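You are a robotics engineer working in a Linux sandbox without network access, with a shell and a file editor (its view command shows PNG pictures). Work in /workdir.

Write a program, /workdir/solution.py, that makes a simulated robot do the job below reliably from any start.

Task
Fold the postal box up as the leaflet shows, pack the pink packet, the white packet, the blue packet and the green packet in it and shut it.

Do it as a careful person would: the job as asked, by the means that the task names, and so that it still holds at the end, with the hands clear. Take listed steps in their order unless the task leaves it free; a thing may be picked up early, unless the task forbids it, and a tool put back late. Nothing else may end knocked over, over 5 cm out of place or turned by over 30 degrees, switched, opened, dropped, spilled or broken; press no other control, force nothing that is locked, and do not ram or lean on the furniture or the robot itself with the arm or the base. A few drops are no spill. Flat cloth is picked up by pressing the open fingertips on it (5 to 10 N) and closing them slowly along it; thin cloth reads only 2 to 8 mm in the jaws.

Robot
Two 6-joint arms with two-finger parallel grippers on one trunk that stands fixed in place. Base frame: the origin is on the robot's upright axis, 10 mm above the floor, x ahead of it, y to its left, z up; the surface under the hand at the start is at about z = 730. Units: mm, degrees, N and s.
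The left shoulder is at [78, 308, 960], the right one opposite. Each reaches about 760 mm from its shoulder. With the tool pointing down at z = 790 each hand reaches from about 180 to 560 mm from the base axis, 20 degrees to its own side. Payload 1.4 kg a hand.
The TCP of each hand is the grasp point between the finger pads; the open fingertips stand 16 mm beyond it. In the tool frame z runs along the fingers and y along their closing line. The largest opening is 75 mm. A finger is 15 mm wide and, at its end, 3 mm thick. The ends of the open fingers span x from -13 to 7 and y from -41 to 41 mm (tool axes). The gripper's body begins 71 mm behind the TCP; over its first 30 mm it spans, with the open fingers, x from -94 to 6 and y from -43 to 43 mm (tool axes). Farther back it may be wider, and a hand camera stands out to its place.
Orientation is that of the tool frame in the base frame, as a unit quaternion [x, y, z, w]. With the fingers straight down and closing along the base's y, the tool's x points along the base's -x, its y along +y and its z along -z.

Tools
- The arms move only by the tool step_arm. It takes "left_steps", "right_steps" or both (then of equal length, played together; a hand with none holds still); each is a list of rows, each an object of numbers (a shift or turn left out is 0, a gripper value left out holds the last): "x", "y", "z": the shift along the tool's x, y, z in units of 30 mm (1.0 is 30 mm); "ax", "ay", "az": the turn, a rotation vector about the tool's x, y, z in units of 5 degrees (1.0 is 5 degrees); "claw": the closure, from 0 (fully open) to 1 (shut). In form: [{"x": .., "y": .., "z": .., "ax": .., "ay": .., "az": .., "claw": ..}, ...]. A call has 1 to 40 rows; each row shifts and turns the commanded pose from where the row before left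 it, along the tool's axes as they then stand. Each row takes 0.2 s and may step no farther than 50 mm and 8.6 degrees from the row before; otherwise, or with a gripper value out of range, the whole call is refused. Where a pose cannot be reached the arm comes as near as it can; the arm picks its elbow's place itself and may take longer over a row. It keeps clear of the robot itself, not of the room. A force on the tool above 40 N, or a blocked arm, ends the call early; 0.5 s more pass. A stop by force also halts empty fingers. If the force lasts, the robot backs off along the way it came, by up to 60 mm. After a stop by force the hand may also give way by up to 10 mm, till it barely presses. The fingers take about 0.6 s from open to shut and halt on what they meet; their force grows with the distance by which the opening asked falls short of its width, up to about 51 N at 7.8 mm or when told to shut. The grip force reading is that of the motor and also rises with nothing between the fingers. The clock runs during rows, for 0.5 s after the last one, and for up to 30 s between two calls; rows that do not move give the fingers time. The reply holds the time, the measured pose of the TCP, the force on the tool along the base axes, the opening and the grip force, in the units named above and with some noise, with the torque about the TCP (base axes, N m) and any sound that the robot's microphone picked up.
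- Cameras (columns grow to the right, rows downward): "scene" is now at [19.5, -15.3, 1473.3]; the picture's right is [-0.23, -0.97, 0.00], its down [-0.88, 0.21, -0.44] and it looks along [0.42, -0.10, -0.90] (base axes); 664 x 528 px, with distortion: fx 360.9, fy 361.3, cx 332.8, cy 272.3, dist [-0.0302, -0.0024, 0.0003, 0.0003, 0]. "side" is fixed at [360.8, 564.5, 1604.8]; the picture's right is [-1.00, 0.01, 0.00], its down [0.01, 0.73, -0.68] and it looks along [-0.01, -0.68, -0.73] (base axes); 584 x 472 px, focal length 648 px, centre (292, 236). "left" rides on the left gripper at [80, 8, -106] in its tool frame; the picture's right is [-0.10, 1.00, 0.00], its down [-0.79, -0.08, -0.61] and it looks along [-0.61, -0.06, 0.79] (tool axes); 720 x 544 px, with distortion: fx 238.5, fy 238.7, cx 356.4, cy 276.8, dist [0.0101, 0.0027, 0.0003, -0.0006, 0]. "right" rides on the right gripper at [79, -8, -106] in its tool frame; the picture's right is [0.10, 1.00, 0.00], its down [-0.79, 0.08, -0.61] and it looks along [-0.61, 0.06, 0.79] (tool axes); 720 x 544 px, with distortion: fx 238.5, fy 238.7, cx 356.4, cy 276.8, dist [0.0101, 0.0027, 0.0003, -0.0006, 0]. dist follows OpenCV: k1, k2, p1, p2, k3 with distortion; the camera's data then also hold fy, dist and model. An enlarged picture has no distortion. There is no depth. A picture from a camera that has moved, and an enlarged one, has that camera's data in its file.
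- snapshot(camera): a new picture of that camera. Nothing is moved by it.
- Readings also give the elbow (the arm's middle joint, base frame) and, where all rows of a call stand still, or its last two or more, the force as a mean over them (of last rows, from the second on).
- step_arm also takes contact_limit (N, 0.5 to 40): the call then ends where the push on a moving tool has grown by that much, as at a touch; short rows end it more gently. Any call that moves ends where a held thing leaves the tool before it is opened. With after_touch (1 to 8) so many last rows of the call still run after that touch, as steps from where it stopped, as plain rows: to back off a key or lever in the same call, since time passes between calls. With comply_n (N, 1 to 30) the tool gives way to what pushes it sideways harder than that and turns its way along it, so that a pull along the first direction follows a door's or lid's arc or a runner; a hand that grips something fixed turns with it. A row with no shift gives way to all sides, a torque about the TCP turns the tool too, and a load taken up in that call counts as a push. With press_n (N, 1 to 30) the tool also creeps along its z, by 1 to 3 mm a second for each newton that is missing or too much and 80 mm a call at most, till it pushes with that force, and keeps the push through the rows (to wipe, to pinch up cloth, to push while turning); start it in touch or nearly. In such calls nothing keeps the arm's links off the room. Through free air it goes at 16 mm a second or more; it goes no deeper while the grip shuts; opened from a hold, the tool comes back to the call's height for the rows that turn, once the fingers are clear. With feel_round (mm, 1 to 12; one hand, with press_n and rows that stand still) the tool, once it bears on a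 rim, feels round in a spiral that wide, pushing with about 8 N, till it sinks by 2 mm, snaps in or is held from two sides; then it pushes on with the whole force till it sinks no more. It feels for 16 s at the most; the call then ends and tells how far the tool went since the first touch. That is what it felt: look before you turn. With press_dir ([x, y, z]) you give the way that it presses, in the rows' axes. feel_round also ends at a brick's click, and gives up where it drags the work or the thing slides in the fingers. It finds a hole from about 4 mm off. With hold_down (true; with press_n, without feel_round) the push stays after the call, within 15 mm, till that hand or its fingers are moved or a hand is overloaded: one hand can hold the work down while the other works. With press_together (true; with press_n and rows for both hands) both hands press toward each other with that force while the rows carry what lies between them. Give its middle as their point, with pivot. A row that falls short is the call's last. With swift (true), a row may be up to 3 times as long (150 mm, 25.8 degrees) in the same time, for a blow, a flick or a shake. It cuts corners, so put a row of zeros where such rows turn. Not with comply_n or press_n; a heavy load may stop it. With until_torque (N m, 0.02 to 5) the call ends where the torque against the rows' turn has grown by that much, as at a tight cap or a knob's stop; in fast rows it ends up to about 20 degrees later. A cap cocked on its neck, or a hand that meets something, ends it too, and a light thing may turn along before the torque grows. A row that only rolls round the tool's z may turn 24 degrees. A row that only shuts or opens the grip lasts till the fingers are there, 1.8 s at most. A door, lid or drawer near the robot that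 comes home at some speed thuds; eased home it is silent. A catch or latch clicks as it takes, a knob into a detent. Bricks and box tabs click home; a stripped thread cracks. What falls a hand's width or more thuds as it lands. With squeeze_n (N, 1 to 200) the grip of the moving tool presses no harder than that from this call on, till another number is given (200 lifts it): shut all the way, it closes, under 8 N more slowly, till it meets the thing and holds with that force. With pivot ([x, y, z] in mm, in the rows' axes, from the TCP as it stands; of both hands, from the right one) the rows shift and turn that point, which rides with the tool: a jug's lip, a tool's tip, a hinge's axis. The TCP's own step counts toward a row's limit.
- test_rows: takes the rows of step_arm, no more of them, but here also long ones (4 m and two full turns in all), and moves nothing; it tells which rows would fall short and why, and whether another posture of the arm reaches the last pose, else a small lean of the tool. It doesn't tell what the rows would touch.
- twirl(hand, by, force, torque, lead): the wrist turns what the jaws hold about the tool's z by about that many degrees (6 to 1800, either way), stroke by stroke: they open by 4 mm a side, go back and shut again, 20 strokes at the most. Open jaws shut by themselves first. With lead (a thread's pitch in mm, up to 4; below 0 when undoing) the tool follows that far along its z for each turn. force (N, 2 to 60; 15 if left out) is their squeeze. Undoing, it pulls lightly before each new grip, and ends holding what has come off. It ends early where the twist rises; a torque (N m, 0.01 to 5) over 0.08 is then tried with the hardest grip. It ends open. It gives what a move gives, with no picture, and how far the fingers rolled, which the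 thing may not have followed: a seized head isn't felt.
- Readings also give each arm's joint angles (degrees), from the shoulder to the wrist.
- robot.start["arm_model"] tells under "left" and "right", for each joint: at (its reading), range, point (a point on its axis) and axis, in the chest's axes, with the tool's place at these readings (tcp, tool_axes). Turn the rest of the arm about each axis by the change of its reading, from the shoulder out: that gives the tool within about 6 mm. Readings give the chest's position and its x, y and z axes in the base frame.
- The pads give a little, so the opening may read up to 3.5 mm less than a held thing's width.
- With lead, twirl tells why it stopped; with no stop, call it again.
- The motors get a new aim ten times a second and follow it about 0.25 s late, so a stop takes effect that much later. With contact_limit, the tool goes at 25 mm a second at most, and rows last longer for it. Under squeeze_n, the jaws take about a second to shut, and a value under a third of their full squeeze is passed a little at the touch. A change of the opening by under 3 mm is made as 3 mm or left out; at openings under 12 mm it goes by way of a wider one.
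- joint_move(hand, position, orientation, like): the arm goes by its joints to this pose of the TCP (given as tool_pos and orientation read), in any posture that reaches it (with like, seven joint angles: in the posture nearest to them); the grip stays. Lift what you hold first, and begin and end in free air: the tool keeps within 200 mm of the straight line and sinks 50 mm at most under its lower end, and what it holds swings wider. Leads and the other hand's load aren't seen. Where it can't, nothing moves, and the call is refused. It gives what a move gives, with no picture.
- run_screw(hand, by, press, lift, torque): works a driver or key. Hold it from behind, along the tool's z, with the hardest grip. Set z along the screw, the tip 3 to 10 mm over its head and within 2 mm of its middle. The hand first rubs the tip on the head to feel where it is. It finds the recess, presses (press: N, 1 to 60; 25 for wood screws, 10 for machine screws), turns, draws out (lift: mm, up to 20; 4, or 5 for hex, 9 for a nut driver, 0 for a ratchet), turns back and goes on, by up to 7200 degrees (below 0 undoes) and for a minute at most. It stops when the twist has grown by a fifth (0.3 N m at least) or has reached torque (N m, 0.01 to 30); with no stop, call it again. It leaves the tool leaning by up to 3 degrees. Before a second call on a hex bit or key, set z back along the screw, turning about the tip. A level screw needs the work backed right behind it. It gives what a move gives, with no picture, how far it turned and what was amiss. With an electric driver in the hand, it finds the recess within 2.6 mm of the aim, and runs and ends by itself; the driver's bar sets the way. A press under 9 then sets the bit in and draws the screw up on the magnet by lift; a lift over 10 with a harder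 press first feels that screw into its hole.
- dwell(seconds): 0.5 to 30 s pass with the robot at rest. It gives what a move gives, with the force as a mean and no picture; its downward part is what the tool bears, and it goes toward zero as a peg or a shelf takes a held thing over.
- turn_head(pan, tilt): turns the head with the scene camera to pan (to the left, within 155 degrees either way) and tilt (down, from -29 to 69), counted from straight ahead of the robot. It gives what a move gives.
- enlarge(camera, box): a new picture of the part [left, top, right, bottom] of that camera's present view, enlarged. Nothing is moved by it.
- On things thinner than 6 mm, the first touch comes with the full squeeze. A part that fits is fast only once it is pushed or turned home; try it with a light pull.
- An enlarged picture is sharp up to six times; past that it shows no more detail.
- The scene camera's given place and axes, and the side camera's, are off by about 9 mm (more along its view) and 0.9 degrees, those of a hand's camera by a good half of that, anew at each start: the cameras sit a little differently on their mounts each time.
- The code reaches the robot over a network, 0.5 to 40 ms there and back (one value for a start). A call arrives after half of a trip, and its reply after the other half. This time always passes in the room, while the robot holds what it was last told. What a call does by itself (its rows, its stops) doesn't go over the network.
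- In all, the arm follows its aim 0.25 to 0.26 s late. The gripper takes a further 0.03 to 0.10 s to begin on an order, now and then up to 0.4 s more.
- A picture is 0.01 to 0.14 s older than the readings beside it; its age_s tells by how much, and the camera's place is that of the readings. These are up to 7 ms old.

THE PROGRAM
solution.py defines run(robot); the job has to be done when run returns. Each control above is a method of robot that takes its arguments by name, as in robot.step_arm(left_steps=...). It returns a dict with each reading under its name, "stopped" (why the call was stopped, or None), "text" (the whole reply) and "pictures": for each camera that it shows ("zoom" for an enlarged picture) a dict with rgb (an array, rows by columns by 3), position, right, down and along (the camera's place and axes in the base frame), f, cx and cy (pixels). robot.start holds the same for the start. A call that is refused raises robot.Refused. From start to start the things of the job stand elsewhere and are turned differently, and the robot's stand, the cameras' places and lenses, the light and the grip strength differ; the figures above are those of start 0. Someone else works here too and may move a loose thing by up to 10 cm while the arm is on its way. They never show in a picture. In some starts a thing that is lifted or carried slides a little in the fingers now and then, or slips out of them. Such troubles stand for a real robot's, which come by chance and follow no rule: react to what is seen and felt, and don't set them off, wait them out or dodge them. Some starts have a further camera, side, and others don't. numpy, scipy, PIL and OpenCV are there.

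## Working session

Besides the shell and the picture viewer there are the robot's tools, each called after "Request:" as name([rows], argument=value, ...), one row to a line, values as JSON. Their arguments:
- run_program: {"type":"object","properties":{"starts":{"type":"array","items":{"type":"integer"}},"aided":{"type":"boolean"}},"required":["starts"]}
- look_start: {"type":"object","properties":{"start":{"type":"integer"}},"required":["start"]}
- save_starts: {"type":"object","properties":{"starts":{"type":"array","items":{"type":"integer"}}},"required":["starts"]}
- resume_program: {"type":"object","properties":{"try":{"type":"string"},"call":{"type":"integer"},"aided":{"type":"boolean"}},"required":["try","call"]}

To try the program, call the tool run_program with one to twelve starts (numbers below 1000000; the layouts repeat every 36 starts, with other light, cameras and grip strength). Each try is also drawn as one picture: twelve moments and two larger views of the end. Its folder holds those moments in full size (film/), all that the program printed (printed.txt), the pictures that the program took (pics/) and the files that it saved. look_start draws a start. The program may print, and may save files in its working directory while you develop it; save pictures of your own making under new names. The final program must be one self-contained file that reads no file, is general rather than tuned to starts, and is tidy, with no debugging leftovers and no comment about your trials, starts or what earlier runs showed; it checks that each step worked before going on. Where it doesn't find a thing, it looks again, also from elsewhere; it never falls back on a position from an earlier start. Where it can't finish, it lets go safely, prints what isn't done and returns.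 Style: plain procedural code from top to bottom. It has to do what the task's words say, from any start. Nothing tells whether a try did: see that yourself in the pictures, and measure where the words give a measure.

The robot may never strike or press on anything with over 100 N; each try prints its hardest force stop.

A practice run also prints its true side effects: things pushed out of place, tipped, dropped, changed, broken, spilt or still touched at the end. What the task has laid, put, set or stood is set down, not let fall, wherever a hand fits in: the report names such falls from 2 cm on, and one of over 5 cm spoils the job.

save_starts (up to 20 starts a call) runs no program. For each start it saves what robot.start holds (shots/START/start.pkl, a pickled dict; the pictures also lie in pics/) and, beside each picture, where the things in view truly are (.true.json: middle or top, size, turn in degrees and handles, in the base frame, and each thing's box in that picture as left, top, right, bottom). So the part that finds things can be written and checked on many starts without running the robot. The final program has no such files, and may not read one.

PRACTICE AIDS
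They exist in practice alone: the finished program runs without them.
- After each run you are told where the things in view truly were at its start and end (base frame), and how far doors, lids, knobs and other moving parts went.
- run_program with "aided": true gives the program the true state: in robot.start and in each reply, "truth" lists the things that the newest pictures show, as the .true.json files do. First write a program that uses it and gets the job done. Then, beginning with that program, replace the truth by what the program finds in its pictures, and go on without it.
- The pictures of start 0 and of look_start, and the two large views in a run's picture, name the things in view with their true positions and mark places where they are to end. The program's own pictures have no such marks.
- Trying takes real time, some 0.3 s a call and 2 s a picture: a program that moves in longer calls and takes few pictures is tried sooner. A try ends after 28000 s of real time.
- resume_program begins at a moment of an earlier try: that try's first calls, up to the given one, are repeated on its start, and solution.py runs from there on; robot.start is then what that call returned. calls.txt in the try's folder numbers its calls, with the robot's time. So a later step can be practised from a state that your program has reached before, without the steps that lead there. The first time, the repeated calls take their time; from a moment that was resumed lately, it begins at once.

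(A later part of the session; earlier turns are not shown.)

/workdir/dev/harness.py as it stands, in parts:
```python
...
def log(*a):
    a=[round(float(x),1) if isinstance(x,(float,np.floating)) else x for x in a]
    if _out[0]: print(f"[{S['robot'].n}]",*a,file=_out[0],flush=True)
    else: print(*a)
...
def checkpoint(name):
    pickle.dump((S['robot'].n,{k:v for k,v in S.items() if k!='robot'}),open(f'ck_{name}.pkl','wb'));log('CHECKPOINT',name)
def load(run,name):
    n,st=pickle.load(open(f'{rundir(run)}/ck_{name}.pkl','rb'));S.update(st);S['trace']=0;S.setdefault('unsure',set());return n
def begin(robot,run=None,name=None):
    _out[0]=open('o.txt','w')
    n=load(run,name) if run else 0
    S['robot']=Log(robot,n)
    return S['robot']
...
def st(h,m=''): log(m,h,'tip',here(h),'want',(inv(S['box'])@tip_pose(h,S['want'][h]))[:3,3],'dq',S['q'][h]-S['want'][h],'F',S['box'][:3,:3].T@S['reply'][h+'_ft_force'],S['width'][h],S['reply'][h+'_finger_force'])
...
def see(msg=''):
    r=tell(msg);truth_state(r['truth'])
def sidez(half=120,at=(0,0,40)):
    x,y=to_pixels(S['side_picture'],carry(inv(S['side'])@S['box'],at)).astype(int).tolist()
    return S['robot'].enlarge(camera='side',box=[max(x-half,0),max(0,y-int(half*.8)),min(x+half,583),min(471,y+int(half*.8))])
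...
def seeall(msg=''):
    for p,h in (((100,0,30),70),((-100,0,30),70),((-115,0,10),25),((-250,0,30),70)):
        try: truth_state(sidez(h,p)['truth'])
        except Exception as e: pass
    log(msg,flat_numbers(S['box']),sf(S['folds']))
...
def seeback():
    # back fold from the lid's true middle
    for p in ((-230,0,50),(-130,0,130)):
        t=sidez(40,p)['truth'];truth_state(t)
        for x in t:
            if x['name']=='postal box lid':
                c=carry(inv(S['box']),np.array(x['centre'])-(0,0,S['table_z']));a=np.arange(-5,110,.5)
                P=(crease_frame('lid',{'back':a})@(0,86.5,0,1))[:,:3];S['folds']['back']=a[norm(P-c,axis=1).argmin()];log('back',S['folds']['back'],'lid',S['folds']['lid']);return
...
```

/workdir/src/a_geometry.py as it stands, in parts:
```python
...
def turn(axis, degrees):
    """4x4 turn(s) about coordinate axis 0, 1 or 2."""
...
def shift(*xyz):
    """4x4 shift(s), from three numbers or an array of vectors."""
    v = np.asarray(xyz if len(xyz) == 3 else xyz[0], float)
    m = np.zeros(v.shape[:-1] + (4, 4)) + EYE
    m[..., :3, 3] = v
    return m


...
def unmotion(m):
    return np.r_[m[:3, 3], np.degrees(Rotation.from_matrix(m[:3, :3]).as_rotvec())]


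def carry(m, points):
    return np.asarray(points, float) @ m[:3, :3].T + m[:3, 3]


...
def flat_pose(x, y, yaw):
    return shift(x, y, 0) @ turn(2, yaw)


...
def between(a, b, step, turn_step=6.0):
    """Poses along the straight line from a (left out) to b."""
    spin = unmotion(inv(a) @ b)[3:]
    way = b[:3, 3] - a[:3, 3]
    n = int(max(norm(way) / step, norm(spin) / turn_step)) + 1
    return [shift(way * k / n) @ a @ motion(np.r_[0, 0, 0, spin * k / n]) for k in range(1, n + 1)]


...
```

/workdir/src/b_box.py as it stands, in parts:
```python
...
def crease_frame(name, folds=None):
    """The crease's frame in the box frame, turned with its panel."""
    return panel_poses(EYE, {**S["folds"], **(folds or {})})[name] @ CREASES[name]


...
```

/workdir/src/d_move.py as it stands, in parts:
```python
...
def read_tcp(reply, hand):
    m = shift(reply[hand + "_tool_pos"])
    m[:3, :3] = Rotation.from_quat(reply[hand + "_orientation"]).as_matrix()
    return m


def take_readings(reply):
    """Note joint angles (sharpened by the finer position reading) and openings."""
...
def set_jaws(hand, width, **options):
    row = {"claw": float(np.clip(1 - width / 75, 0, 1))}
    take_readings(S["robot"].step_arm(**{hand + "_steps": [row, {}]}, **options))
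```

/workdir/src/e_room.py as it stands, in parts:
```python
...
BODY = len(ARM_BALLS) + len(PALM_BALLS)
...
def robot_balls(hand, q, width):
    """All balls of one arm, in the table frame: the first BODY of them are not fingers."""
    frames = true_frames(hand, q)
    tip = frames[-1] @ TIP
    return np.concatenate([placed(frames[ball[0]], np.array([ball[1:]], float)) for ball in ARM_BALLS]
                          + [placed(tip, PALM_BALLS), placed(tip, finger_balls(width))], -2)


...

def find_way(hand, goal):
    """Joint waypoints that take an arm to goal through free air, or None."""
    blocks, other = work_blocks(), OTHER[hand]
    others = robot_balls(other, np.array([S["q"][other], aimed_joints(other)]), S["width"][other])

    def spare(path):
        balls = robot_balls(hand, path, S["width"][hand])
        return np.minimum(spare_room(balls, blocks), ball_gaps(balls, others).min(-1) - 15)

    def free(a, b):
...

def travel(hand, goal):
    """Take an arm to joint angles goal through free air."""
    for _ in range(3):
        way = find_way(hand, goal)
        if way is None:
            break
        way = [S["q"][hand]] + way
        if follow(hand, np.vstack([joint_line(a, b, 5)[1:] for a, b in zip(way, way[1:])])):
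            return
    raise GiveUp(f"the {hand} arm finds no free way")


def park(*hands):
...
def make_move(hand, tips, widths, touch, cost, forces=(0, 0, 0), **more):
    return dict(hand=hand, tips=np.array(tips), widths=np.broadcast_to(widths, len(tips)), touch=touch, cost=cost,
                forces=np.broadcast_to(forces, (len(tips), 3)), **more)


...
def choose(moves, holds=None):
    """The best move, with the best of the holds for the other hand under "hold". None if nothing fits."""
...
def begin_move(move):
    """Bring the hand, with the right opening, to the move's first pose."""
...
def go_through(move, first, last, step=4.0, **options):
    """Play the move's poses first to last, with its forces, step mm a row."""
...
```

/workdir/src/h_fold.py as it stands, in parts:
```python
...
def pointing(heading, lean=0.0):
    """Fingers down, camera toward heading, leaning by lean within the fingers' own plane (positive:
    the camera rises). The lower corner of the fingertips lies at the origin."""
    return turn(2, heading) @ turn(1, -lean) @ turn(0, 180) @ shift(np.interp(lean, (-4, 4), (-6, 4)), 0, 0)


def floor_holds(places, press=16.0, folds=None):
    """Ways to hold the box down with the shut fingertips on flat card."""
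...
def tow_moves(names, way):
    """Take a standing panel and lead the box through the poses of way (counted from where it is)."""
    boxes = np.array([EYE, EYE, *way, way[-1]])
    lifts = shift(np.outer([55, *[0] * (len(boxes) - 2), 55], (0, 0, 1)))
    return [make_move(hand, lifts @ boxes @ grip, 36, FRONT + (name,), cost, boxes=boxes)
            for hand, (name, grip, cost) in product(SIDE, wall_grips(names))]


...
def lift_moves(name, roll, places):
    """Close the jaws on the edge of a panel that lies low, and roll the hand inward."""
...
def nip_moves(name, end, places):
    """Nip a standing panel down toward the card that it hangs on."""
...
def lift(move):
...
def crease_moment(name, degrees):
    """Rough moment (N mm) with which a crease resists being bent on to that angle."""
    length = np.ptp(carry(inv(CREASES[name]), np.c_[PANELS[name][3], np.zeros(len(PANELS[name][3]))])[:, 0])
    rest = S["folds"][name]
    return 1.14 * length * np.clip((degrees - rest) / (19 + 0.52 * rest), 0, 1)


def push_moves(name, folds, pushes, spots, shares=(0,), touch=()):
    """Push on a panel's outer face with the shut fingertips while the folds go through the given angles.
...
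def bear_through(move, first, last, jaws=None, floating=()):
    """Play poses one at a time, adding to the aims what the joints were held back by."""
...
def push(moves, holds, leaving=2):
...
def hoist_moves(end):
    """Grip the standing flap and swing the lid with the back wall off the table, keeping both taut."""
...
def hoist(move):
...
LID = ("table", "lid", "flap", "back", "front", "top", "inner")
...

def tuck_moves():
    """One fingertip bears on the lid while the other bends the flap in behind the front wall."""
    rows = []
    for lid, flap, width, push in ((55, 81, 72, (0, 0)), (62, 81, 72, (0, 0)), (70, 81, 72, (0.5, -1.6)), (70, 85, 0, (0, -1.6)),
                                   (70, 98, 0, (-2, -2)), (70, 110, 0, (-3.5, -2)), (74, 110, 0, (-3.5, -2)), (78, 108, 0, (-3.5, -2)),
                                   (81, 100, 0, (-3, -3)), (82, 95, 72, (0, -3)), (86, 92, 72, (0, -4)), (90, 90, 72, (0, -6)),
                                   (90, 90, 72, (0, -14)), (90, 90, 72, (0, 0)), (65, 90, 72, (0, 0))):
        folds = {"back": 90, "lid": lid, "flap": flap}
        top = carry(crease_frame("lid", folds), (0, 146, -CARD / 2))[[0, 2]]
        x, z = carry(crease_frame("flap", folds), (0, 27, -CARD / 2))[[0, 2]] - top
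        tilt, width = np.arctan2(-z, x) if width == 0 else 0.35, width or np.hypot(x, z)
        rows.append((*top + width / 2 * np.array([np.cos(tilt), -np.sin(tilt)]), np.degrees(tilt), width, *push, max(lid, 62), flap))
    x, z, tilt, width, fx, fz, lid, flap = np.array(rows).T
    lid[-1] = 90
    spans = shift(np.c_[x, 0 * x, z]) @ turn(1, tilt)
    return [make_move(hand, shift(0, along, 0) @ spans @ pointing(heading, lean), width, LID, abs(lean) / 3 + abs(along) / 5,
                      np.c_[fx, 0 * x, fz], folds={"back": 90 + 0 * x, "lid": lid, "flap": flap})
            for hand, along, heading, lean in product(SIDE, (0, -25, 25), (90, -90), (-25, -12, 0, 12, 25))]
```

```bash
cd /workdir; dev/o
```

```text
/workdir/runs/051_start25
[957]  ([414.0, 40.0, 736.0], 69.0, 0) inner 102 flap 95 RS 89 RBE 85 RW 88 LS 89 LBE 83 LW 89
[957] right 0.2 33.2
[967] 2 back 8/8 lid 5/6 flap 85/84 lid 6 flap 84 | err 1 1 -1 | F -2 1 8 w 2 18 | box 0 0 -0 0
[969] 3 back 17/15 lid 8/10 flap 76/75 lid 10 flap 75 | err -1 -0 1 | F -2 0 8 w 2 18 | box 0 0 -0 0
[970] 4 back 25/24 lid 10/11 flap 69/68 lid 11 flap 68 | err -0 0 -1 | F -2 0 5 w 2 19 | box 0 0 -0 0
[971] 5 back 34/33 lid 10/11 flap 62/62 lid 11 flap 62 | err 0 1 -1 | F -1 0 6 w 2 18 | box 0 0 -0 0
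[972] 6 back 42/42 lid 10/11 flap 56/55 lid 11 flap 55 | err 1 0 0 | F -1 0 5 w 2 19 | box 0 0 -0 0
[973] 6 back 42/42 lid 10/11 flap 56/55 lid 11 flap 55 | err 1 -1 0 | F -1 -0 3 w 2 19 | box 0 0 -0 0
[984]  [414.  40.  69.] front 90 top 79 inner 102 back 17 lid -1 flap 95 RS 89 RFE 90 RBE 85 RW 88 LS 89 LFE 90 LBE 83 LW 89
[985] back 13.0 lid -0.7
[985] push right 14.8 27.9 [-19.1  36.4 128.7  14.3  39.7   6.2] [26.2 32.3 73.9 57.  74.4 53.3] [ 0.8 -0.  -0.6] [ 0.  1. -0.]
[1003] pushed ([414.0, 40.0, 736.0], 69.0, 0) front 90 top 77 inner 102 back 90 lid 14 flap 95 RS 89 RBE 90 LS 89 LW 89
[1006] True
[1012]  [414.  40.  69.] front 90 top 79 inner 102 back 13 lid -2 flap 95 RS 89 RFE 90 RBE 85 RW 88 LS 89 LFE 90 LBE 83 LW 89
[1013] back 27.0 lid -1.7
[1013] CHECKPOINT up
[1013] right 40.3 [ 0.8  0.4 -0.4] [ 0.6  0.4 -0.7]
[1020] 2 back 27/27 lid -2/-2 LW 89 RW 88 | err -1 3 1 | F 2 -0 -1 w 0 42 | box -2 -1 -0 0
[1022] 3 back 38/48 lid 12/1 LW 89 RW 88 | err 5 -1 5 | F -1 -0 1 w 0 41 | box -2 -2 1 0
[1023] 4 back 48/57 lid 12/2 LW 89 RW 88 | err 3 -7 1 | F -2 -0 1 w 0 41 | box -2 -3 2 0
[1024] 5 back 58/65 lid 12/3 LW 89 RW 88 | err 0 -3 -2 | F -1 -0 0 w 0 42 | box -2 -2 1 0
[1025] 6 back 69/75 lid 12/5 LW 89 RW 88 | err 1 0 -1 | F -2 -1 1 w 0 41 | box -2 -1 -0 0
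[1026] 7 back 80/84 lid 12/6 LW 89 RW 88 | err -1 -0 -1 | F -0 -1 -0 w 0 42 | box -2 -1 -0 0
[1027] 8 back 90/84 lid 12/6 LW 89 RW 88 | err -1 -2 -3 | F 1 -0 -0 w 0 42 | box -6 6 -4 15
[1028] 9 back 90/88 lid 20/6 LW 89 RW 88 | err -4 1 -2 | F 2 -0 -1 w 0 42 | box -5 5 -3 19
[1029] 10 back 90/90 lid 27/15 LW 89 RW 88 | err -0 1 4 | F 3 -1 -2 w 0 42 | box -1 5 -5 18
[1030] 11 back 90/91 lid 34/28 LW 89 RW 88 | err -5 2 -3 | F 5 -0 -3 w 0 41 | box 3 4 -5 12
[1031] 12 back 90/91 lid 41/43 LW 89 RW 88 | err -2 1 -1 | F 4 -0 -3 w 0 42 | box 4 5 -5 13
[1032] 13 back 90/90 lid 48/51 LW 89 RW 88 | err -2 2 -5 | F 2 -0 -2 w 0 42 | box 5 6 -6 7
[1033] 14 back 90/90 lid 55/53 LW 89 RW 88 | err -1 -1 -2 | F 2 -0 -1 w 0 42 | box 6 6 -6 0
[1034] 15 back 90/90 lid 62/59 LW 89 RW 88 | err -1 -1 -0 | F 2 0 -2 w 0 42 | box 6 6 -6 0
[1035] 15 back 90/90 lid 62/60 LW 89 RW 88 | err 1 -1 0 | F 2 0 -1 w 0 42 | box 6 6 -6 0
[1036] CHECKPOINT swung
[1039]  ([411.0, 49.0, 736.0], 63.0, 0) front 90 top 77 inner 102 back 90 lid 60 flap 95 RS 89 RBE 90 RW 88 LW 89
[1039] 56.0
[1042] 1 back 90/90 lid 62/60 flap 81/95 LW 89 RW 88 | err 0 1 0 | F -0 -0 -2 w 72 0 | box 4 -0 -0 0
[1043] 2 back 90/90 lid 70/70 flap 81/95 LW 89 RW 88 | err -0 2 -4 | F 0 -0 -2 w 72 0 | box 4 -0 -0 0
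[1044] 2 back 90/90 lid 70/68 flap 81/95 LW 89 RW 88 | err 0 1 1 | F 1 -0 1 w 72 0 | box 6 -1 -0 0
[1045] 58.7
[1049] CHECKPOINT backed
[1050] 3 back 90/90 lid 70/71 flap 85/96 LW 89 RW 88 | err 3 2 -3 | F -1 -0 -1 w 41 1 | box 8 -0 -0 0
[1052] 4 back 90/89 lid 70/70 flap 98/116 LW 89 RW 88 | err -5 2 1 | F -1 -1 -0 w 36 1 | box 4 0 -0 0
[1054] 5 back 90/88 lid 70/71 flap 110/126 LW 89 RW 88 | err -6 0 0 | F -1 -1 -0 w 32 1 | box 4 -1 -0 0
[1055] 6 back 90/88 lid 74/75 flap 110/125 LW 89 RW 88 | err -4 0 0 | F -0 -1 -0 w 32 1 | box 4 -1 -0 0
[1056] 7 back 90/90 lid 78/76 flap 108/124 LW 89 RW 88 | err -3 -1 2 | F 0 -1 0 w 32 2 | box 2 -1 -0 0
[1057] 8 back 90/90 lid 81/82 flap 100/115 LW 89 RW 88 | err -0 2 -4 | F 1 0 -2 w 36 0 | box 3 0 -0 0
[1058] 8 back 90/90 lid 81/80 flap 100/111 LW 89 RW 88 | err -1 1 1 | F 1 -0 -1 w 37 1 | box 3 0 -0 0
[1059] CHECKPOINT tucked
[1060] 9 back 90/86 lid 82/81 flap 95/98 LW 89 RW 88 | err -7 1 2 | F 1 -0 -5 w 71 0 | box 30 -0 -0 0
[1061] 10 back 90/86 lid 86/81 flap 92/98 LW 89 RW 88 | err -6 1 11 | F 1 -1 -11 w 71 0 | box 30 -0 -0 0
[1062] 11 back 90/86 lid 90/82 flap 90/98 LW 89 RW 88 | err -7 1 20 | F 1 -3 -18 w 71 0 | box 30 -0 -0 0
[1063] CHECKPOINT pressed
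[1065]  ([428.0, 78.0, 736.0], 63.0, 0) front 90 top 77 inner 102 back 83 lid 66 flap 95 RBE 89 RW 88 LBE 89 LW 89
[1068]  ([428.0, 78.0, 736.0], 63.0, 0) front 90 top 77 inner 102 back 83 lid 66 flap 95 RBE 89 RW 88 LBE 89 LW 89
```

```bash
cd /workdir; python3 - <<'E'
p='src/h_fold.py';s=open(p).read()
a=s.index("def tuck_moves")
s=s[:a]+'''def tuck_moves():
    """One fingertip bears on the lid while the other bends the flap in behind the front wall."""
    rows = []
    for lid, flap, tilt, width, *push in ((52, 90, 20, 56, 0, 0), (62, 90, 20, 56, 0, 0), (69, 90, 22, 52, 0, -1.6),
                                          (70, 92, 0, 0, -0.5, -1.6), (74, 100, 0, 0, -1.5, -2), (78, 100, 0, 0, -1.5, -2),
                                          (82, 95, 0, 0, -1, -2), (85, 90, 18, 36, -1, -3), (88, 90, 2, 33, -1, -4),
                                          (90, 90, -5, 33, 0, -7), (90, 90, -5, 33, 0, -15), (90, 90, -5, 33, 0, 0),
                                          (65, 90, -5, 33, 0, 0)):
        folds = {"back": 90, "lid": lid, "flap": flap}
        top = carry(crease_frame("lid", folds), (0, 146, -CARD / 2))[[0, 2]]
        x, z = carry(crease_frame("flap", folds), (0, 24, -CARD / 2))[[0, 2]] - top
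        tilt, width = np.radians(tilt) if width else np.arctan2(-z, x), width or np.hypot(x, z)
        rows.append((*top + width / 2 * np.array([np.cos(tilt), -np.sin(tilt)]), np.degrees(tilt), width, *push, max(lid, 62), flap))
    x, z, tilt, width, fx, fz, lid, flap = np.array(rows).T
    lid[-1] = 90
    spans = shift(np.c_[x, 0 * x, z]) @ turn(1, tilt)
    return [make_move(hand, shift(0, along, 0) @ spans @ pointing(heading, lean), width, LID, abs(lean) / 3 + abs(along) / 5,
                      np.c_[fx, 0 * x, fz], folds={"back": 90 + 0 * x, "lid": lid, "flap": flap})
            for hand, along, heading, lean in product(SIDE, (0, -25, 25), (90, -90), (-25, -12, 0, 12, 25))]
'''
open(p,'w').write(s)
E
cat > solution.py <<'E'
exec(open('/workdir/dev/harness.py').read())
def run(robot):
    robot=begin(robot,51,'backed');see()
    S['trace']=1;S['watch']=()
    o=S['t'];t=min([k for k in tuck_moves() if k['hand']==o['hand']],key=lambda k:norm(unmotion(inv(k['tips'][1])@o['tips'][1])))
    ok=bear_through(t,2,10);sidez(70,(0,0,40));checkpoint('pressed')
    go_through(t,11,12,5);see();robot.dwell(seconds=10);see();sidez(70,(0,0,40))
E
```

```text
(no output)
```

Request:
resume_program(try="051_start25", call=1049, aided=true)

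```text
start 25: the program ran to its end; ended at 1602 s after 17 calls; force stops 0; side effects: post box lid is still touched; picture: runs/052_start25/film.png
truly, at the start (base frame, mm): postal box middle [399.0, -1.0, 736.0], turned 151.0 degrees; packet middle [579.0, 335.0, 748.0], turned -2.0 degrees; postal box inside top [398.0, -2.0, 738.0], turned 151.0 degrees; packet middle [517.0, 255.0, 744.0], turned 3.0 degrees; packet middle [587.0, 162.0, 745.0], turned -153.0 degrees; packet middle [694.0, 255.0, 749.0], turned -61.0 degrees; postal box back wall middle [344.0, -103.0, 736.0], turned to -0.0 degrees (shut 90.0, open 0.0); postal box right back ear middle [229.0, -40.0, 736.0], turned to 0.0 degrees (shut 90.0, open 0.0); postal box lid middle [291.0, -200.0, 736.0], turned to 0.0 degrees (shut 90.0, open 0.0); postal box right side middle [284.0, 61.0, 736.0], turned to 0.0 degrees (shut 90.0, open 0.0); postal box right lid wing middle [183.0, -145.0, 736.0], turned to 0.0 degrees (shut 90.0, open 0.0); postal box left back ear middle [459.0, -164.0, 736.0], turned to 0.0 degrees (shut 90.0, open 0.0); postal box left side middle [514.0, -63.0, 736.0], turned to 0.0 degrees (shut 90.0, open 0.0); postal box right front ear middle [340.0, 165.0, 736.0], turned to -0.0 degrees (shut 90.0, open 0.0); postal box left lid wing middle [395.0, -260.0, 736.0], turned to 0.0 degrees (shut 90.0, open 0.0); postal box front wall middle [454.0, 101.0, 736.0], turned to -0.0 degrees (shut 90.0, open 0.0)
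truly, at the end (base frame, mm): postal box middle [420.0, 60.0, 736.0], turned 153.0 degrees; packet middle [579.0, 335.0, 748.0], turned -2.0 degrees; postal box inside top [419.0, 58.0, 738.0], turned 153.0 degrees; packet middle [517.0, 255.0, 744.0], turned 3.0 degrees; packet middle [608.0, 195.0, 745.0], turned -163.0 degrees; packet middle [694.0, 255.0, 749.0], turned -61.0 degrees; postal box back wall middle [377.0, -24.0, 760.0], turned to 84.4 degrees (shut 90.0, open 0.0); postal box lid flap middle [450.0, 120.0, 838.0], turned to 95.0 degrees (shut 90.0, open 0.0); postal box lid middle [412.0, 44.0, 820.0], turned to 70.6 degrees (shut 90.0, open 0.0); postal box right back ear middle [308.0, 17.0, 760.0], turned to 89.2 degrees (shut 90.0, open 0.0); postal box wall top middle [459.0, 139.0, 785.0], turned to 76.8 degrees (shut 90.0, open 0.0); postal box left back ear middle [451.0, -55.0, 760.0], turned to 89.2 degrees (shut 90.0, open 0.0); postal box inner wall middle [458.0, 135.0, 762.0], turned to 102.1 degrees (shut 90.0, open 0.0); postal box front wall middle [461.0, 142.0, 760.0], turned to 89.6 degrees (shut 90.0, open 0.0); postal box left lid wing middle [508.0, 8.0, 805.0], turned to 89.1 degrees (shut 90.0, open 0.0); postal box right lid wing middle [325.0, 100.0, 805.0], turned to 87.7 degrees (shut 90.0, open 0.0)
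truly, parts that move: postal box back wall turns from 90 (shut) to 0 (open) degrees: -0 at the start, -0 to 90.6 on the way, 84.4 at the end; postal box right back ear turns from 90 (shut) to 0 (open) degrees: 0 at the start, 0 to 90.1 on the way, 89.2 at the end; postal box lid turns from 90 (shut) to 0 (open) degrees: 0 at the start, -1.7 to 91.5 on the way, 70.6 at the end; postal box right side turns from 90 (shut) to 0 (open) degrees: 0 at the start, 0 to 88.8 on the way, 88.8 at the end; postal box right lid wing turns from 90 (shut) to 0 (open) degrees: 0 at the start, 0 to 87.8 on the way, 87.7 at the end; postal box left back ear turns from 90 (shut) to 0 (open) degrees: 0 at the start, 0 to 90.1 on the way, 89.2 at the end; postal box left side turns from 90 (shut) to 0 (open) degrees: 0 at the start, 0 to 88.7 on the way, 88.7 at the end; postal box right front ear turns from 90 (shut) to 0 (open) degrees: -0 at the start, -0 to -0 on the way, -0 at the end
```

```bash
cd /workdir; dev/o
```

```text
/workdir/runs/052_start25
[1050]  ([415.0, 54.0, 736.0], 63.0, 0) front 90 top 77 inner 102 back 90 lid 68 flap 95 RBE 90 RW 88 LBE 90 LW 89
[1051] 2 back 90/90 lid 69/68 flap 90/95  | err -0 2 -1 | F 0 -0 0 w 52 0 | box 4 1 -0 0
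[1052] 3 back 90/90 lid 70/69 flap 92/103  | err -0 1 1 | F -1 -1 -2 w 37 0 | box 4 0 -0 0
[1053] 4 back 90/90 lid 74/74 flap 100/107  | err -5 -1 -1 | F 0 -1 -0 w 34 1 | box -5 -3 -0 0
[1054] 5 back 90/90 lid 78/77 flap 100/102  | err -2 -1 1 | F 1 -0 1 w 34 0 | box -5 -3 -0 0
[1055] 6 back 90/90 lid 82/80 flap 95/97  | err 0 -1 3 | F 1 -1 -2 w 34 0 | box -4 -2 -0 0
[1056] 7 back 90/90 lid 85/84 flap 90/96  | err -6 -1 0 | F 1 -0 -4 w 37 0 | box -3 -3 -0 0
[1057] 8 back 90/90 lid 88/89 flap 90/97  | err -3 1 -3 | F 2 0 -2 w 33 0 | box -1 -3 -0 0
[1058] 9 back 90/90 lid 90/91 flap 90/95  | err 6 2 -3 | F 2 0 -4 w 33 0 | box 9 -1 -0 0
[1059] 10 back 90/90 lid 90/92 flap 90/95  | err 4 3 -4 | F 0 0 -9 w 33 0 | box 9 -1 -0 0
[1060] 10 back 90/90 lid 90/92 flap 90/95  | err 3 3 -4 | F -0 0 -7 w 33 0 | box 9 -1 -0 0
[1061] CHECKPOINT pressed
[1063]  ([420.0, 60.0, 736.0], 63.0, 0) front 90 top 77 inner 102 back 84 lid 71 flap 95 RBE 89 RW 88 LBE 89 LW 89
[1065]  ([420.0, 60.0, 736.0], 63.0, 0) front 90 top 77 inner 102 back 84 lid 71 flap 95 RBE 89 RW 88 LBE 89 LW 89
```

```bash
cd /workdir; cat runs/045_start25/solution.py; cat src/c_camera.py; cat runs/012_start25/solution.py; python3 - <<'E'
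import json
for t in json.load(open('/workdir/shots/25/pics/000_scene.true.json')):
    if t['name']=='packet': print(t)
E
```

```text
exec(open('/workdir/dev/harness.py').read())
def run(robot):
    robot=begin(robot,44,'wings');see()
    S['watch']=()
    m=choose(tow_moves(['right side','left side'],between(EYE,inv(S['box'])@flat_pose(420,40,68),40,10)))
    tow(m);park(*SIDE);see()
    n='right back ear';a=np.linspace(S['folds'][n],160,10)
    log(push(push_moves(n,{n:a},crease_moment(n,a)/36,[(0,36)],(0,.5)),floor_holds([(x,y) for x in (-200,-150,0,40) for y in (-50,0,30)],12)));S['folds'][n]=84
    park(*SIDE);seeall();checkpoint('ears')
    S['trace']=1;S['watch']=('lid','flap')
    m=choose(hoist_moves(42),wall_holds());log(m['hand'],m['name'],m['score'])
    hoist(m);S['folds']['back']=17;park(*SIDE);seeall();checkpoint('hoisted')
    S['watch']=('left wing','right wing','left back ear')
    f={'back':np.r_[np.linspace(S['folds']['back'],90,8),90,90,90],'lid':np.r_[[S['folds']['lid']]*8,12,24,35]}
    log(push(push_moves('lid',f,np.r_[0,[1.3]*10],[(0,155),(-40,155),(40,155)],(0,.3),('flap',)),wall_holds()))
    park(*SIDE);seeall();sidez(120,(-100,0,60))
    checkpoint('up')
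# ---------------------------------------------------------------- pictures

def stated_pose(picture):
    """The camera's pose in the base frame, as the robot states it."""
    m = shift(picture["position"])
    axes = np.array([picture["right"], picture["down"], picture["along"]]).T
    m[:3, :3] = Rotation.from_matrix(axes).as_matrix()
    return m


def to_pixels(picture, points):
    """Pixels of points that are given in the camera's frame."""
    z = np.maximum(points[..., 2], 1)
    x, y = points[..., 0] / z, points[..., 1] / z
    if picture.get("dist") is not None:
        k1, k2, p1, p2, k3 = picture["dist"]
        r = np.minimum(x * x + y * y, 4)
        g = 1 + k1 * r + k2 * r * r + k3 * r ** 3
        x, y = (x * g + 2 * p1 * x * y + p2 * (r + 2 * x * x), y * g + p1 * (r + 2 * y * y) + 2 * p2 * x * y)
    return np.stack([picture["cx"] + picture["f"] * x, picture["cy"] + picture.get("fy", picture["f"]) * y], -1) - 0.5


def sample(image, pixels):
    """Image values at pixel positions of any shape; zero outside the image."""
    xy = np.clip(pixels, -1e4, 1e4).astype(np.float32)
    grid = xy.reshape(-1, xy.shape[-2], 2)
    values = cv2.remap(image, grid[..., 0], grid[..., 1], cv2.INTER_LINEAR)
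    return values.reshape(xy.shape[:-1] + image.shape[2:])


def colour_maps(picture):
    """How much card each pixel holds, and masks of card and of table."""
    rgb = cv2.GaussianBlur(picture["rgb"].astype(np.float32), (0, 0), 0.8) + 2
    red = np.log(rgb[..., 0] / rgb[..., 1])
    yellow = np.log(rgb[..., 1] / rgb[..., 2])
    table = (red < -0.17) & (rgb[..., 1] > 20)
    card = (red > 0.1) & (yellow > 0.15) & (rgb[..., 0] > 25)
    table_red = np.exp(np.median(red[table])) if table.any() else 0.7
    return rgb[..., 0] - table_red * rgb[..., 1], card.astype(np.float32), table.astype(np.float32)


def trace_rim(picture, maps, view, reach):
    """Where card meets table, near where view (blank to camera) puts the flat blank's rim."""
    amount, card, table = maps
    points = carry(view, RIM)
    at = to_pixels(picture, points)
    along = to_pixels(picture, carry(view, RIM + np.cross([0, 0, 1], RIM_OUT))) - at
    out = unit(along[:, ::-1] * [1, -1])
    out *= np.sign(((to_pixels(picture, carry(view, RIM + RIM_OUT)) - at) * out).sum(1))[:, None]
    thick = np.maximum(((to_pixels(picture, carry(view, RIM - [0, 0, CARD])) - at) * out).sum(1), 0)
    steps = np.arange(-reach, reach + 0.1, 0.5)
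    n = out[:, None]
    line = at[:, None] + steps[:, None] * n
    drop = sample(amount, line - 0.75 * n) - sample(amount, line + 0.75 * n)
    fits = (sample(card, line - 2.5 * n) > 0.9) & (sample(table, line + (3 + thick[:, None, None]) * n) > 0.9)
    score = drop * fits * (1 - 0.5 * np.abs(steps) / reach)
    i = np.arange(len(at))
    j = np.clip(score.argmax(1), 1, len(steps) - 2)
    for _ in range(2):
        j = np.clip(j + (drop[i, j + 1] > drop[i, j]) - (drop[i, j - 1] > drop[i, j]).astype(int), 1, len(steps) - 2)
    peak = (drop[i, j + 1] - drop[i, j - 1]) / (2 * drop[i, j] - drop[i, j + 1] - drop[i, j - 1] + 1e-6)
    found = at + (steps[j] + 0.25 * np.clip(peak, -1, 1))[:, None] * out
    good = (score[i, j] > 1.5) & (points[:, 2] > 20)
    return RIM[good], found[good], out[good]


def rim_errors(picture, view, traced):
    points, found, out = traced
    return ((to_pixels(picture, carry(view, points)) - found) * out).sum(1)


def fit_rim(picture, view, reaches=(40, 30, 20, 12, 8, 5, 4)):
    """Refine view (blank to camera); also gives the rim points that agree with it."""
    maps = colour_maps(picture)
    for reach in reaches:
        traced = trace_rim(picture, maps, view, reach)
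        fit = least_squares(lambda x: np.r_[rim_errors(picture, motion(x) @ view, traced), x * reach / 40],
                            np.zeros(6), loss="cauchy", f_scale=reach / 8, max_nfev=15)
        view = motion(fit.x) @ view
    agree = np.abs(rim_errors(picture, view, traced)) < 0.7
    return view, tuple(part[agree] for part in traced)


def hand_camera(hand, q, cal=None):
    """True pose of a hand's camera in the table frame."""
    cal = S["cal"][hand] if cal is None else cal
    return true_frames(hand, q, cal)[-1] @ S["mount"][hand] @ motion(cal[18:24])


def fit_arm(hand, sights):
    """Calibrate an arm from (joint readings, picture, traced rim, box pose) of several views."""
    qs = np.array([sight[0] for sight in sights])

    def errors(x):
        cameras = inv(hand_camera(hand, qs + np.c_[x[24:] * 0.12, np.zeros((len(qs), 5))],
                                  CAL_MEAN + CAL_SPREAD * x[:24]))
        return np.concatenate([rim_errors(picture, camera @ box, traced) / 0.6
                               for camera, (_, picture, traced, box) in zip(cameras, sights)] + [x])

    fit = least_squares(errors, np.r_[(S["cal"][hand] - CAL_MEAN) / CAL_SPREAD, np.zeros(len(qs))], method="lm")
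    S["cal"][hand] = CAL_MEAN + CAL_SPREAD * fit.x[:24]
    return 0.6 * np.sqrt(np.mean(fit.fun[:-len(fit.x)] ** 2))
exec(open('/workdir/dev/harness.py').read())
def run(robot):
    robot=begin(robot);r=robot.start
    S.update(q={},width={},aim={h:read_tcp(r,h) for h in SIDE},cal={h:CAL_MEAN.copy() for h in SIDE})
    take_readings(r);S['want']=dict(S['q'])
    S['mount']={h:inv(read_tcp(r,h))@stated_pose(r['pictures'][h]) for h in SIDE}
    c,yaw,_=truebox(r['truth']);S['table_z']=c[2]-1.5;S['box']=B=flat_pose(c[0],c[1],yaw)
    for h in SIDE: jm(h,PARK);set_jaws(h,0)
    robot.turn_head(pan=0,tilt=62)
    pic=S['scene_picture']=robot.snapshot(camera='scene')['pictures']['scene']
    view,tr=fit_rim(pic,inv(shift(0,0,-S['table_z'])@stated_pose(pic))@B);S['scene']=B@inv(view)
    pic=zoom(carry(B,[-80,0,0]),160)['pictures']['zoom']
    view,tr=fit_rim(pic,view,(6,4,3));S['scene']=B@inv(view)
    pic=S['side_picture']=robot.snapshot(camera='side')['pictures']['side']
    view,tr=fit_rim(pic,inv(shift(0,0,-S['table_z'])@stated_pose(pic))@B);S['side']=B@inv(view)
    rng=np.random.default_rng(2);c=B[:3,3];S['sights']={}
    for h in SIDE:
        s=SIDE[h];sights=S['sights'][h]=[]
        while len(sights)<14:
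            az=np.degrees(np.arctan2(c[1]-300*s,c[0]-60))
            R=turn(2,az)@turn(1,rng.uniform(-50,25))@turn(0,rng.uniform(-40,40))@turn(2,rng.uniform(-100,100))@DOWN
            d=carry(R,[-.3,0,.95])
            if d[2]>-.6: continue
            p=c+[rng.uniform(-120,120),rng.uniform(-150,150),0]-d*rng.uniform(180,280)-carry(R,[80,0,-122])
            q=tip_joints(h,shift(p)@R)
            if joint_room(q)<5 or p[2]<45 or p[0]<280 or true_frames(h,q)[3][0,3]<230: continue
            if tip_pose(h,np.linspace(aimed_joints(h),q,20))[:,2,3].min()<35: continue
            jm(h,q);take_readings(robot.dwell(seconds=.5))
            pic=robot.snapshot(camera=h)['pictures'][h]
            C=hand_camera(h,S['q'][h])
            view,tr=fit_rim(pic,inv(C)@B)
            sights.append((S['q'][h],pic,tr,B))
            t=tip_pose(h)
            log(h,len(tr[0]),(B@inv(view)@inv(C)@t)[:3,3]-t[:3,3],round(fit_arm(h,sights),3)*100,S['q'][h]-q)
        log(S['cal'][h].round(2).tolist())
        jm(h,PARK)
    checkpoint('cal')
    # pictures of the hand
    h='right'
    def sz(at,half):
        x,y=to_pixels(S['side_picture'],carry(inv(S['side']),at)).astype(int).tolist()
        robot.enlarge(camera='side',box=[x-half,y-int(half*.8),x+half,y+int(half*.8)])
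    for w in (0,75):
        set_jaws(h,w)
        for q in ([-20,15,100,35,90,0],[-20,15,100,35,90,90],[-20,15,100,35,90,-90],[-20,15,100,35,90,45],[-20,15,100,35,90,-45],[-40,25,90,65,90,0],[-40,25,90,65,90,90]):
            jm(h,np.array(q,float));take_readings(robot.dwell(seconds=.5))
            p=carry(tip_pose(h),[0,0,-80]);log(q,p)
            zoom(p,100);sz(p,110)Traceback (most recent call last):
  File "<stdin>", line 3, in <module>
TypeError: string indices must be integers, not 'str'
```

```bash
cd /workdir; python3 - <<'E'
import json
d=json.load(open('/workdir/shots/25/pics/000_scene.true.json'))
for t in d['things']:
    if t['name']=='packet': print(t)
p='src/e_room.py';s=open(p).read()
s=s.replace('''def find_way(hand, goal):
    """Joint waypoints that take an arm to goal through free air, or None."""''','''def find_way(hand, goal, bulk=0.0):
    """Joint waypoints that take an arm to goal through free air, or None. Its load stands out by bulk."""''')
s=s.replace('''        balls = robot_balls(hand, path, S["width"][hand])
''','''        balls = robot_balls(hand, path, S["width"][hand])
        balls[:, BODY:BODY + 8, 3] += bulk
''')
s=s.replace("def travel(hand, goal):","def travel(hand, goal, bulk=0.0):").replace("way = find_way(hand, goal)","way = find_way(hand, goal, bulk)")
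open(p,'w').write(s)
E
cat > src/i_pack.py <<'E'
# ---------------------------------------------------------------- the packets

SLOTS = [flat_pose(x, y, 90) for x in (-46, 24) for y in (-44, 44)]


def carry_moves(name, goals):
    """Take a packet by its long sides and set it down at one of the goals (box frame)."""
    start = inv(S["box"]) @ S["packets"][name]
    width = PACKETS[name][1]
    moves = []
    for heading, lean, roll, skew in product((0, 180), (-42, -28, -14, 0, 15, 30), (0, -14, 14), (0, -18, 18)):
        grip = shift(0, 0, 4 + abs(roll) * 0.55) @ turn(0, roll) @ pointing(heading, lean) @ shift(lean / 8, 0, 0)
        grip[2, 3] -= lean / 8 * np.sin(np.radians(lean))
        take = start @ turn(2, skew) @ grip
        for hand, goal, flip in product(SIDE, goals, (0, 180)):
            put = goal @ turn(2, flip) @ grip
            tips = shift(np.outer((50, 0, 85, 85, 0, 0, 70), (0, 0, 1))) @ np.array([take] * 3 + [put] * 4)
            moves.append(make_move(hand, tips, (75, 75, width, width, width, width + 14, width + 14), ("table", "floor", name),
                                   abs(lean + 5) / 4 + abs(roll) + abs(skew) * 0.8, goal=goal, name=name))
    return moves


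def carry_packet(move):
    hand, name = move["hand"], move["name"]
    park(OTHER[hand])
    begin_move(move)
    go_through(move, 1, 1, 8)
    st(hand)
    set_jaws(hand, 0, squeeze_n=6)
    st(hand)
    go_through(move, 2, 2, 10, jaws=0, carrying=True)
    del S["packets"][name]
    travel(hand, move["path"][3], 28)
    st(hand)
    go_through(move, 4, 4, 8, jaws=0, carrying=True)
    st(hand)
    set_jaws(hand, move["widths"][5])
    go_through(move, 6, 6, 10)
    S["packets"][name] = S["box"] @ move["goal"]
E
cat > solution.py <<'E'
exec(open('/workdir/dev/harness.py').read())
def towto(*p):
    tow(choose(tow_moves(['front','left side','right side'],between(EYE,inv(S['box'])@flat_pose(*p),40,10))));park(*SIDE);see()
def run(robot):
    robot=begin(robot,43,'wings')
    if robot.start['truth']:
        take_readings(robot.start);S['want']=dict(S['q']);S['aim']['right']=read_tcp(robot.start,'right');S['unsure']={'right'}
    S['folds']['flap']=57
    seeall();park(*SIDE);towto(480,30,55)
    for n in ('right wing','left wing'):
        for k in range(5):
            if S['folds'][n]>33:
                m=choose(nip_moves(n,172,(0,-25,25)));nip(m)
            else:
                for roll in (44,36,28):
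                    m=choose(lift_moves(n,roll,(0,-25,25)))
                    if m: break
                lift(m)
            S['folds'][n]=.6*(max(m['folds'][n])-13)
            seeall()
            if S['folds'][n]>85: break
    towto(415,40,70)
    n='right back ear';a=np.linspace(S['folds'][n],160,10)
    log(push(push_moves(n,{n:a},crease_moment(n,a)/36,[(0,36)],(0,.5)),floor_holds([(x,y) for x in (-200,-150,0,40) for y in (-50,0,30)],12)));S['folds'][n]=84
    park(*SIDE);seeall();checkpoint('ears')
    H=floor_holds([(x,y) for x in (0,30) for y in (-30,0,30)],14)
    m=choose(hoist_moves(42),H);log(m['hand'],m['name'],m['score'])
    hoist(m);S['folds']['back']=13;park(*SIDE);seeall();seeback()
    f={'back':np.r_[np.linspace(S['folds']['back'],90,8),90],'lid':np.r_[S['folds']['lid'],[8]*7,15]}
    H=floor_holds([(x,y) for x in (20,45) for y in (-30,0,30)],14,{'back':90,'lid':18})
    log(push(push_moves('lid',f,np.r_[0,[1.5]*8],[(0,155),(-40,155),(40,155)],(0,.3),('flap',)),H))
    park(*SIDE);seeall();S['folds']['back']=27;seeback()
    checkpoint('up')
    slots=list(SLOTS)
    for n in PACKETS:
        m=choose(carry_moves(n,slots))
        log(n,m and (m['hand'],m['score'],m['cost']))
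        if m:
            carry_packet(m);slots=[s for s in slots if s is not m['goal']]
    park(*SIDE);see();checkpoint('packed')
E
python3 dev/dry.py 2500 | cut -c1-110
```

```text
{'name': 'packet', 'centre': [579.0, 335.0, 748.0], 'size': [70.0, 44.0, 26.0], 'yaw': -2.0, 'tilt': 0, 'foot_top_z': [735.0, 761.0], 'box': [216, 222, 236, 244]}
{'name': 'packet', 'centre': [517.0, 255.0, 744.0], 'size': [72.0, 42.0, 19.0], 'yaw': 3.0, 'tilt': 0, 'foot_top_z': [735.0, 754.0], 'box': [240, 239, 258, 263]}
{'name': 'packet', 'centre': [587.0, 162.0, 745.0], 'size': [66.0, 46.0, 21.0], 'yaw': -153.0, 'tilt': 0, 'foot_top_z': [735.0, 756.0], 'box': [273, 220, 294, 243]}
{'name': 'packet', 'centre': [694.0, 255.0, 749.0], 'size': [68.0, 42.0, 28.0], 'yaw': -61.0, 'tilt': 0, 'foot_top_z': [735.0, 763.0], 'box': [246, 195, 270, 214]}
0 top 79 inner 101 flap 57 RS 89 RFE 90 RBE -3 RW 95 LS 89 LFE 90 LBE 84 LW 82
[786] nip right 58.5 [ 25.8  34.6 116.   13.5 106.  -28.9]
[791] land [-0.1  0.  -4. ]
[809]  [480.  30.  55.] front 90 top 79 inner 101 flap 57 RS 89 RFE 90 RBE -3 RW 95 LS 89 LFE 90 LBE 84 LW 95
[818]  None 
[818] push left 21.4 27.3 [ 54.1  37.9 102.3  31.3  73.6 -25. ] [ 43.1  39.5  99.4  35.9  72.  -36.4] [-0.3 -0
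[838] pushed None 
[841] True
[847]  [415.  40.  70.] front 90 top 79 inner 101 flap 57 RS 89 RFE 90 RBE 84 RW 95 LS 89 LFE 90 LBE 84 LW 95
[847] CHECKPOINT ears
[847] right 0.6 45.6
[874]  [415.  40.  70.] front 90 top 79 inner 101 back 13 flap 57 RS 89 RFE 90 RBE 84 RW 95 LS 89 LFE 90 LBE 8
[876] push right 15.1 27.7 [-18.7  37.  126.2  16.9  39.9   5.4] [26.  33.3 72.4 57.9 74.1 52.2] [ 0.8 -0.  -0
[895] pushed None 
[898] True
[904]  [415.  40.  70.] front 90 top 79 inner 101 back 13 flap 57 RS 89 RFE 90 RBE 84 RW 95 LS 89 LFE 90 LBE 8
[906] CHECKPOINT up
[906] pink ('left', 54.25, 5.75)
[909]  left tip [335.9 -61.1   6.8] want [335.9 -61.1   6.8] dq [0. 0. 0. 0. 0. 0.] F [0. 0. 0.] 75.0 0
[910]  left tip [335.9 -61.1   6.8] want [335.9 -61.1   6.8] dq [0. 0. 0. 0. 0. 0.] F [0. 0. 0.] 2.3 0
[912]  left tip [24.  35.7 91.8] want [24.  35.7 91.8] dq [ 0. -0.  0. -0.  0.  0.] F [0. 0. 0.] 2.3 0
[913]  left tip [24.  35.7  6.8] want [24.  35.7  6.8] dq [-0.  0.  0. -0.  0. -0.] F [0. 0. 0.] 2.3 0
[915] white ('left', 57.75, 2.25)
[918]  left tip [239.8 -29.2   5.4] want [239.8 -29.2   5.4] dq [-0.  0. -0.  0.  0. -0.] F [0. 0. 0.] 75.0 0
[919]  left tip [239.8 -29.2   5.4] want [239.8 -29.2   5.4] dq [-0.  0. -0.  0.  0. -0.] F [0. 0. 0.] 2.3 0
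[921]  left tip [ 24.  -51.5  90.4] want [ 24.  -51.5  90.4] dq [-0.  0. -0.  0.  0.  0.] F [0. 0. 0.] 2.3 0
[922]  left tip [ 24.  -51.4   5.4] want [ 24.  -51.4   5.4] dq [-0.  0. -0.  0.  0. -0.] F [0. 0. 0.] 2.3 0
[924] blue ('left', np.float64(43.13592326089922), 16.25)
[927]  left tip [ 179.3 -124.6   13.1] want [ 179.3 -124.6   13.1] dq [-0.  0. -0.  0.  0. -0.] F [0. 0. 0.] 7
[928]  left tip [ 179.3 -124.6   13.1] want [ 179.3 -124.6   13.1] dq [-0.  0. -0.  0.  0. -0.] F [0. 0. 0.] 2
[930]  left tip [-45.5 -51.5  98.1] want [-45.5 -51.5  98.1] dq [ 0.  0. -0.  0.  0.  0.] F [0. 0. 0.] 2.3 0
[931]  left tip [-45.5 -51.4  13.1] want [-45.5 -51.4  13.1] dq [-0.  0. -0.  0.  0.  0.] F [0. 0. 0.] 2.3 0
[933] green None
[935]  None 
[935] CHECKPOINT packed
 dry time 12.5
```

Request:
resume_program(try="044_start25", call=767, aided=true)

```text
start 25: the program ran to its end; ended at 1577 s after 245 calls; force stops 0; side effects: none; picture: runs/053_start25/film.png
truly, at the start (base frame, mm): postal box middle [399.0, -1.0, 736.0], turned 151.0 degrees; packet middle [579.0, 335.0, 748.0], turned -2.0 degrees; postal box inside top [398.0, -2.0, 738.0], turned 151.0 degrees; packet middle [517.0, 255.0, 744.0], turned 3.0 degrees; packet middle [587.0, 162.0, 745.0], turned -153.0 degrees; packet middle [694.0, 255.0, 749.0], turned -61.0 degrees; postal box back wall middle [344.0, -103.0, 736.0], turned to -0.0 degrees (shut 90.0, open 0.0); postal box right back ear middle [229.0, -40.0, 736.0], turned to 0.0 degrees (shut 90.0, open 0.0); postal box lid middle [291.0, -200.0, 736.0], turned to 0.0 degrees (shut 90.0, open 0.0); postal box right side middle [284.0, 61.0, 736.0], turned to 0.0 degrees (shut 90.0, open 0.0); postal box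 right lid wing middle [183.0, -145.0, 736.0], turned to 0.0 degrees (shut 90.0, open 0.0); postal box left back ear middle [459.0, -164.0, 736.0], turned to 0.0 degrees (shut 90.0, open 0.0); postal box left side middle [514.0, -63.0, 736.0], turned to 0.0 degrees (shut 90.0, open 0.0); postal box right front ear middle [340.0, 165.0, 736.0], turned to -0.0 degrees (shut 90.0, open 0.0); postal box left lid wing middle [395.0, -260.0, 736.0], turned to 0.0 degrees (shut 90.0, open 0.0); postal box front wall middle [454.0, 101.0, 736.0], turned to -0.0 degrees (shut 90.0, open 0.0)
truly, at the end (base frame, mm): postal box middle [413.0, 44.0, 736.0], turned 162.0 degrees; packet middle [380.0, 79.0, 751.0], turned -18.0 degrees; postal box inside top [413.0, 42.0, 738.0], turned 162.0 degrees; packet middle [462.0, 53.0, 747.0], turned -17.0 degrees; packet middle [441.0, -12.0, 748.0], turned 164.0 degrees; packet middle [694.0, 255.0, 749.0], turned -61.0 degrees; plywood divider middle [93.0, -647.0, 793.0], turned -127.0 degrees; postal box lid flap middle [322.0, -230.0, 860.0], turned to 57.3 degrees (shut 90.0, open 0.0); plywood divider middle [71.0, -677.0, 793.0], turned -127.0 degrees; plywood divider middle [48.0, -708.0, 793.0], turned -127.0 degrees; plywood divider middle [25.0, -738.0, 793.0], turned -127.0 degrees; divider holder middle [48.0, -708.0, 747.0], turned -127.0 degrees; postal box left lid wing middle [445.0, -182.0, 818.0], turned to 90.6 degrees (shut 90.0, open 0.0); plywood divider middle [3.0, -769.0, 793.0], turned -127.0 degrees; postal box lid middle [347.0, -156.0, 800.0], turned to -0.7 degrees (shut 90.0, open 0.0)
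truly, parts that move: postal box back wall turns from 90 (shut) to 0 (open) degrees: -0 at the start, -1 to 90.5 on the way, 28.6 at the end; postal box right back ear turns from 90 (shut) to 0 (open) degrees: 0 at the start, -3.4 to 161.4 on the way, 85.2 at the end; postal box lid turns from 90 (shut) to 0 (open) degrees: 0 at the start, -0.8 to 14.7 on the way, -0.7 at the end; postal box right side turns from 90 (shut) to 0 (open) degrees: 0 at the start, 0 to 88.9 on the way, 88.8 at the end; postal box right lid wing turns from 90 (shut) to 0 (open) degrees: 0 at the start, 0 to 59.5 on the way, 27 at the end; postal box left back ear turns from 90 (shut) to 0 (open) degrees: 0 at the start, 0 to 84.8 on the way, 84.1 at the end; postal box left side turns from 90 (shut) to 0 (open) degrees: 0 at the start, 0 to 88.8 on the way, 88.7 at the end; postal box right front ear turns from 90 (shut) to 0 (open) degrees: -0 at the start, -0 to 89.6 on the way, 89.6 at the end
```

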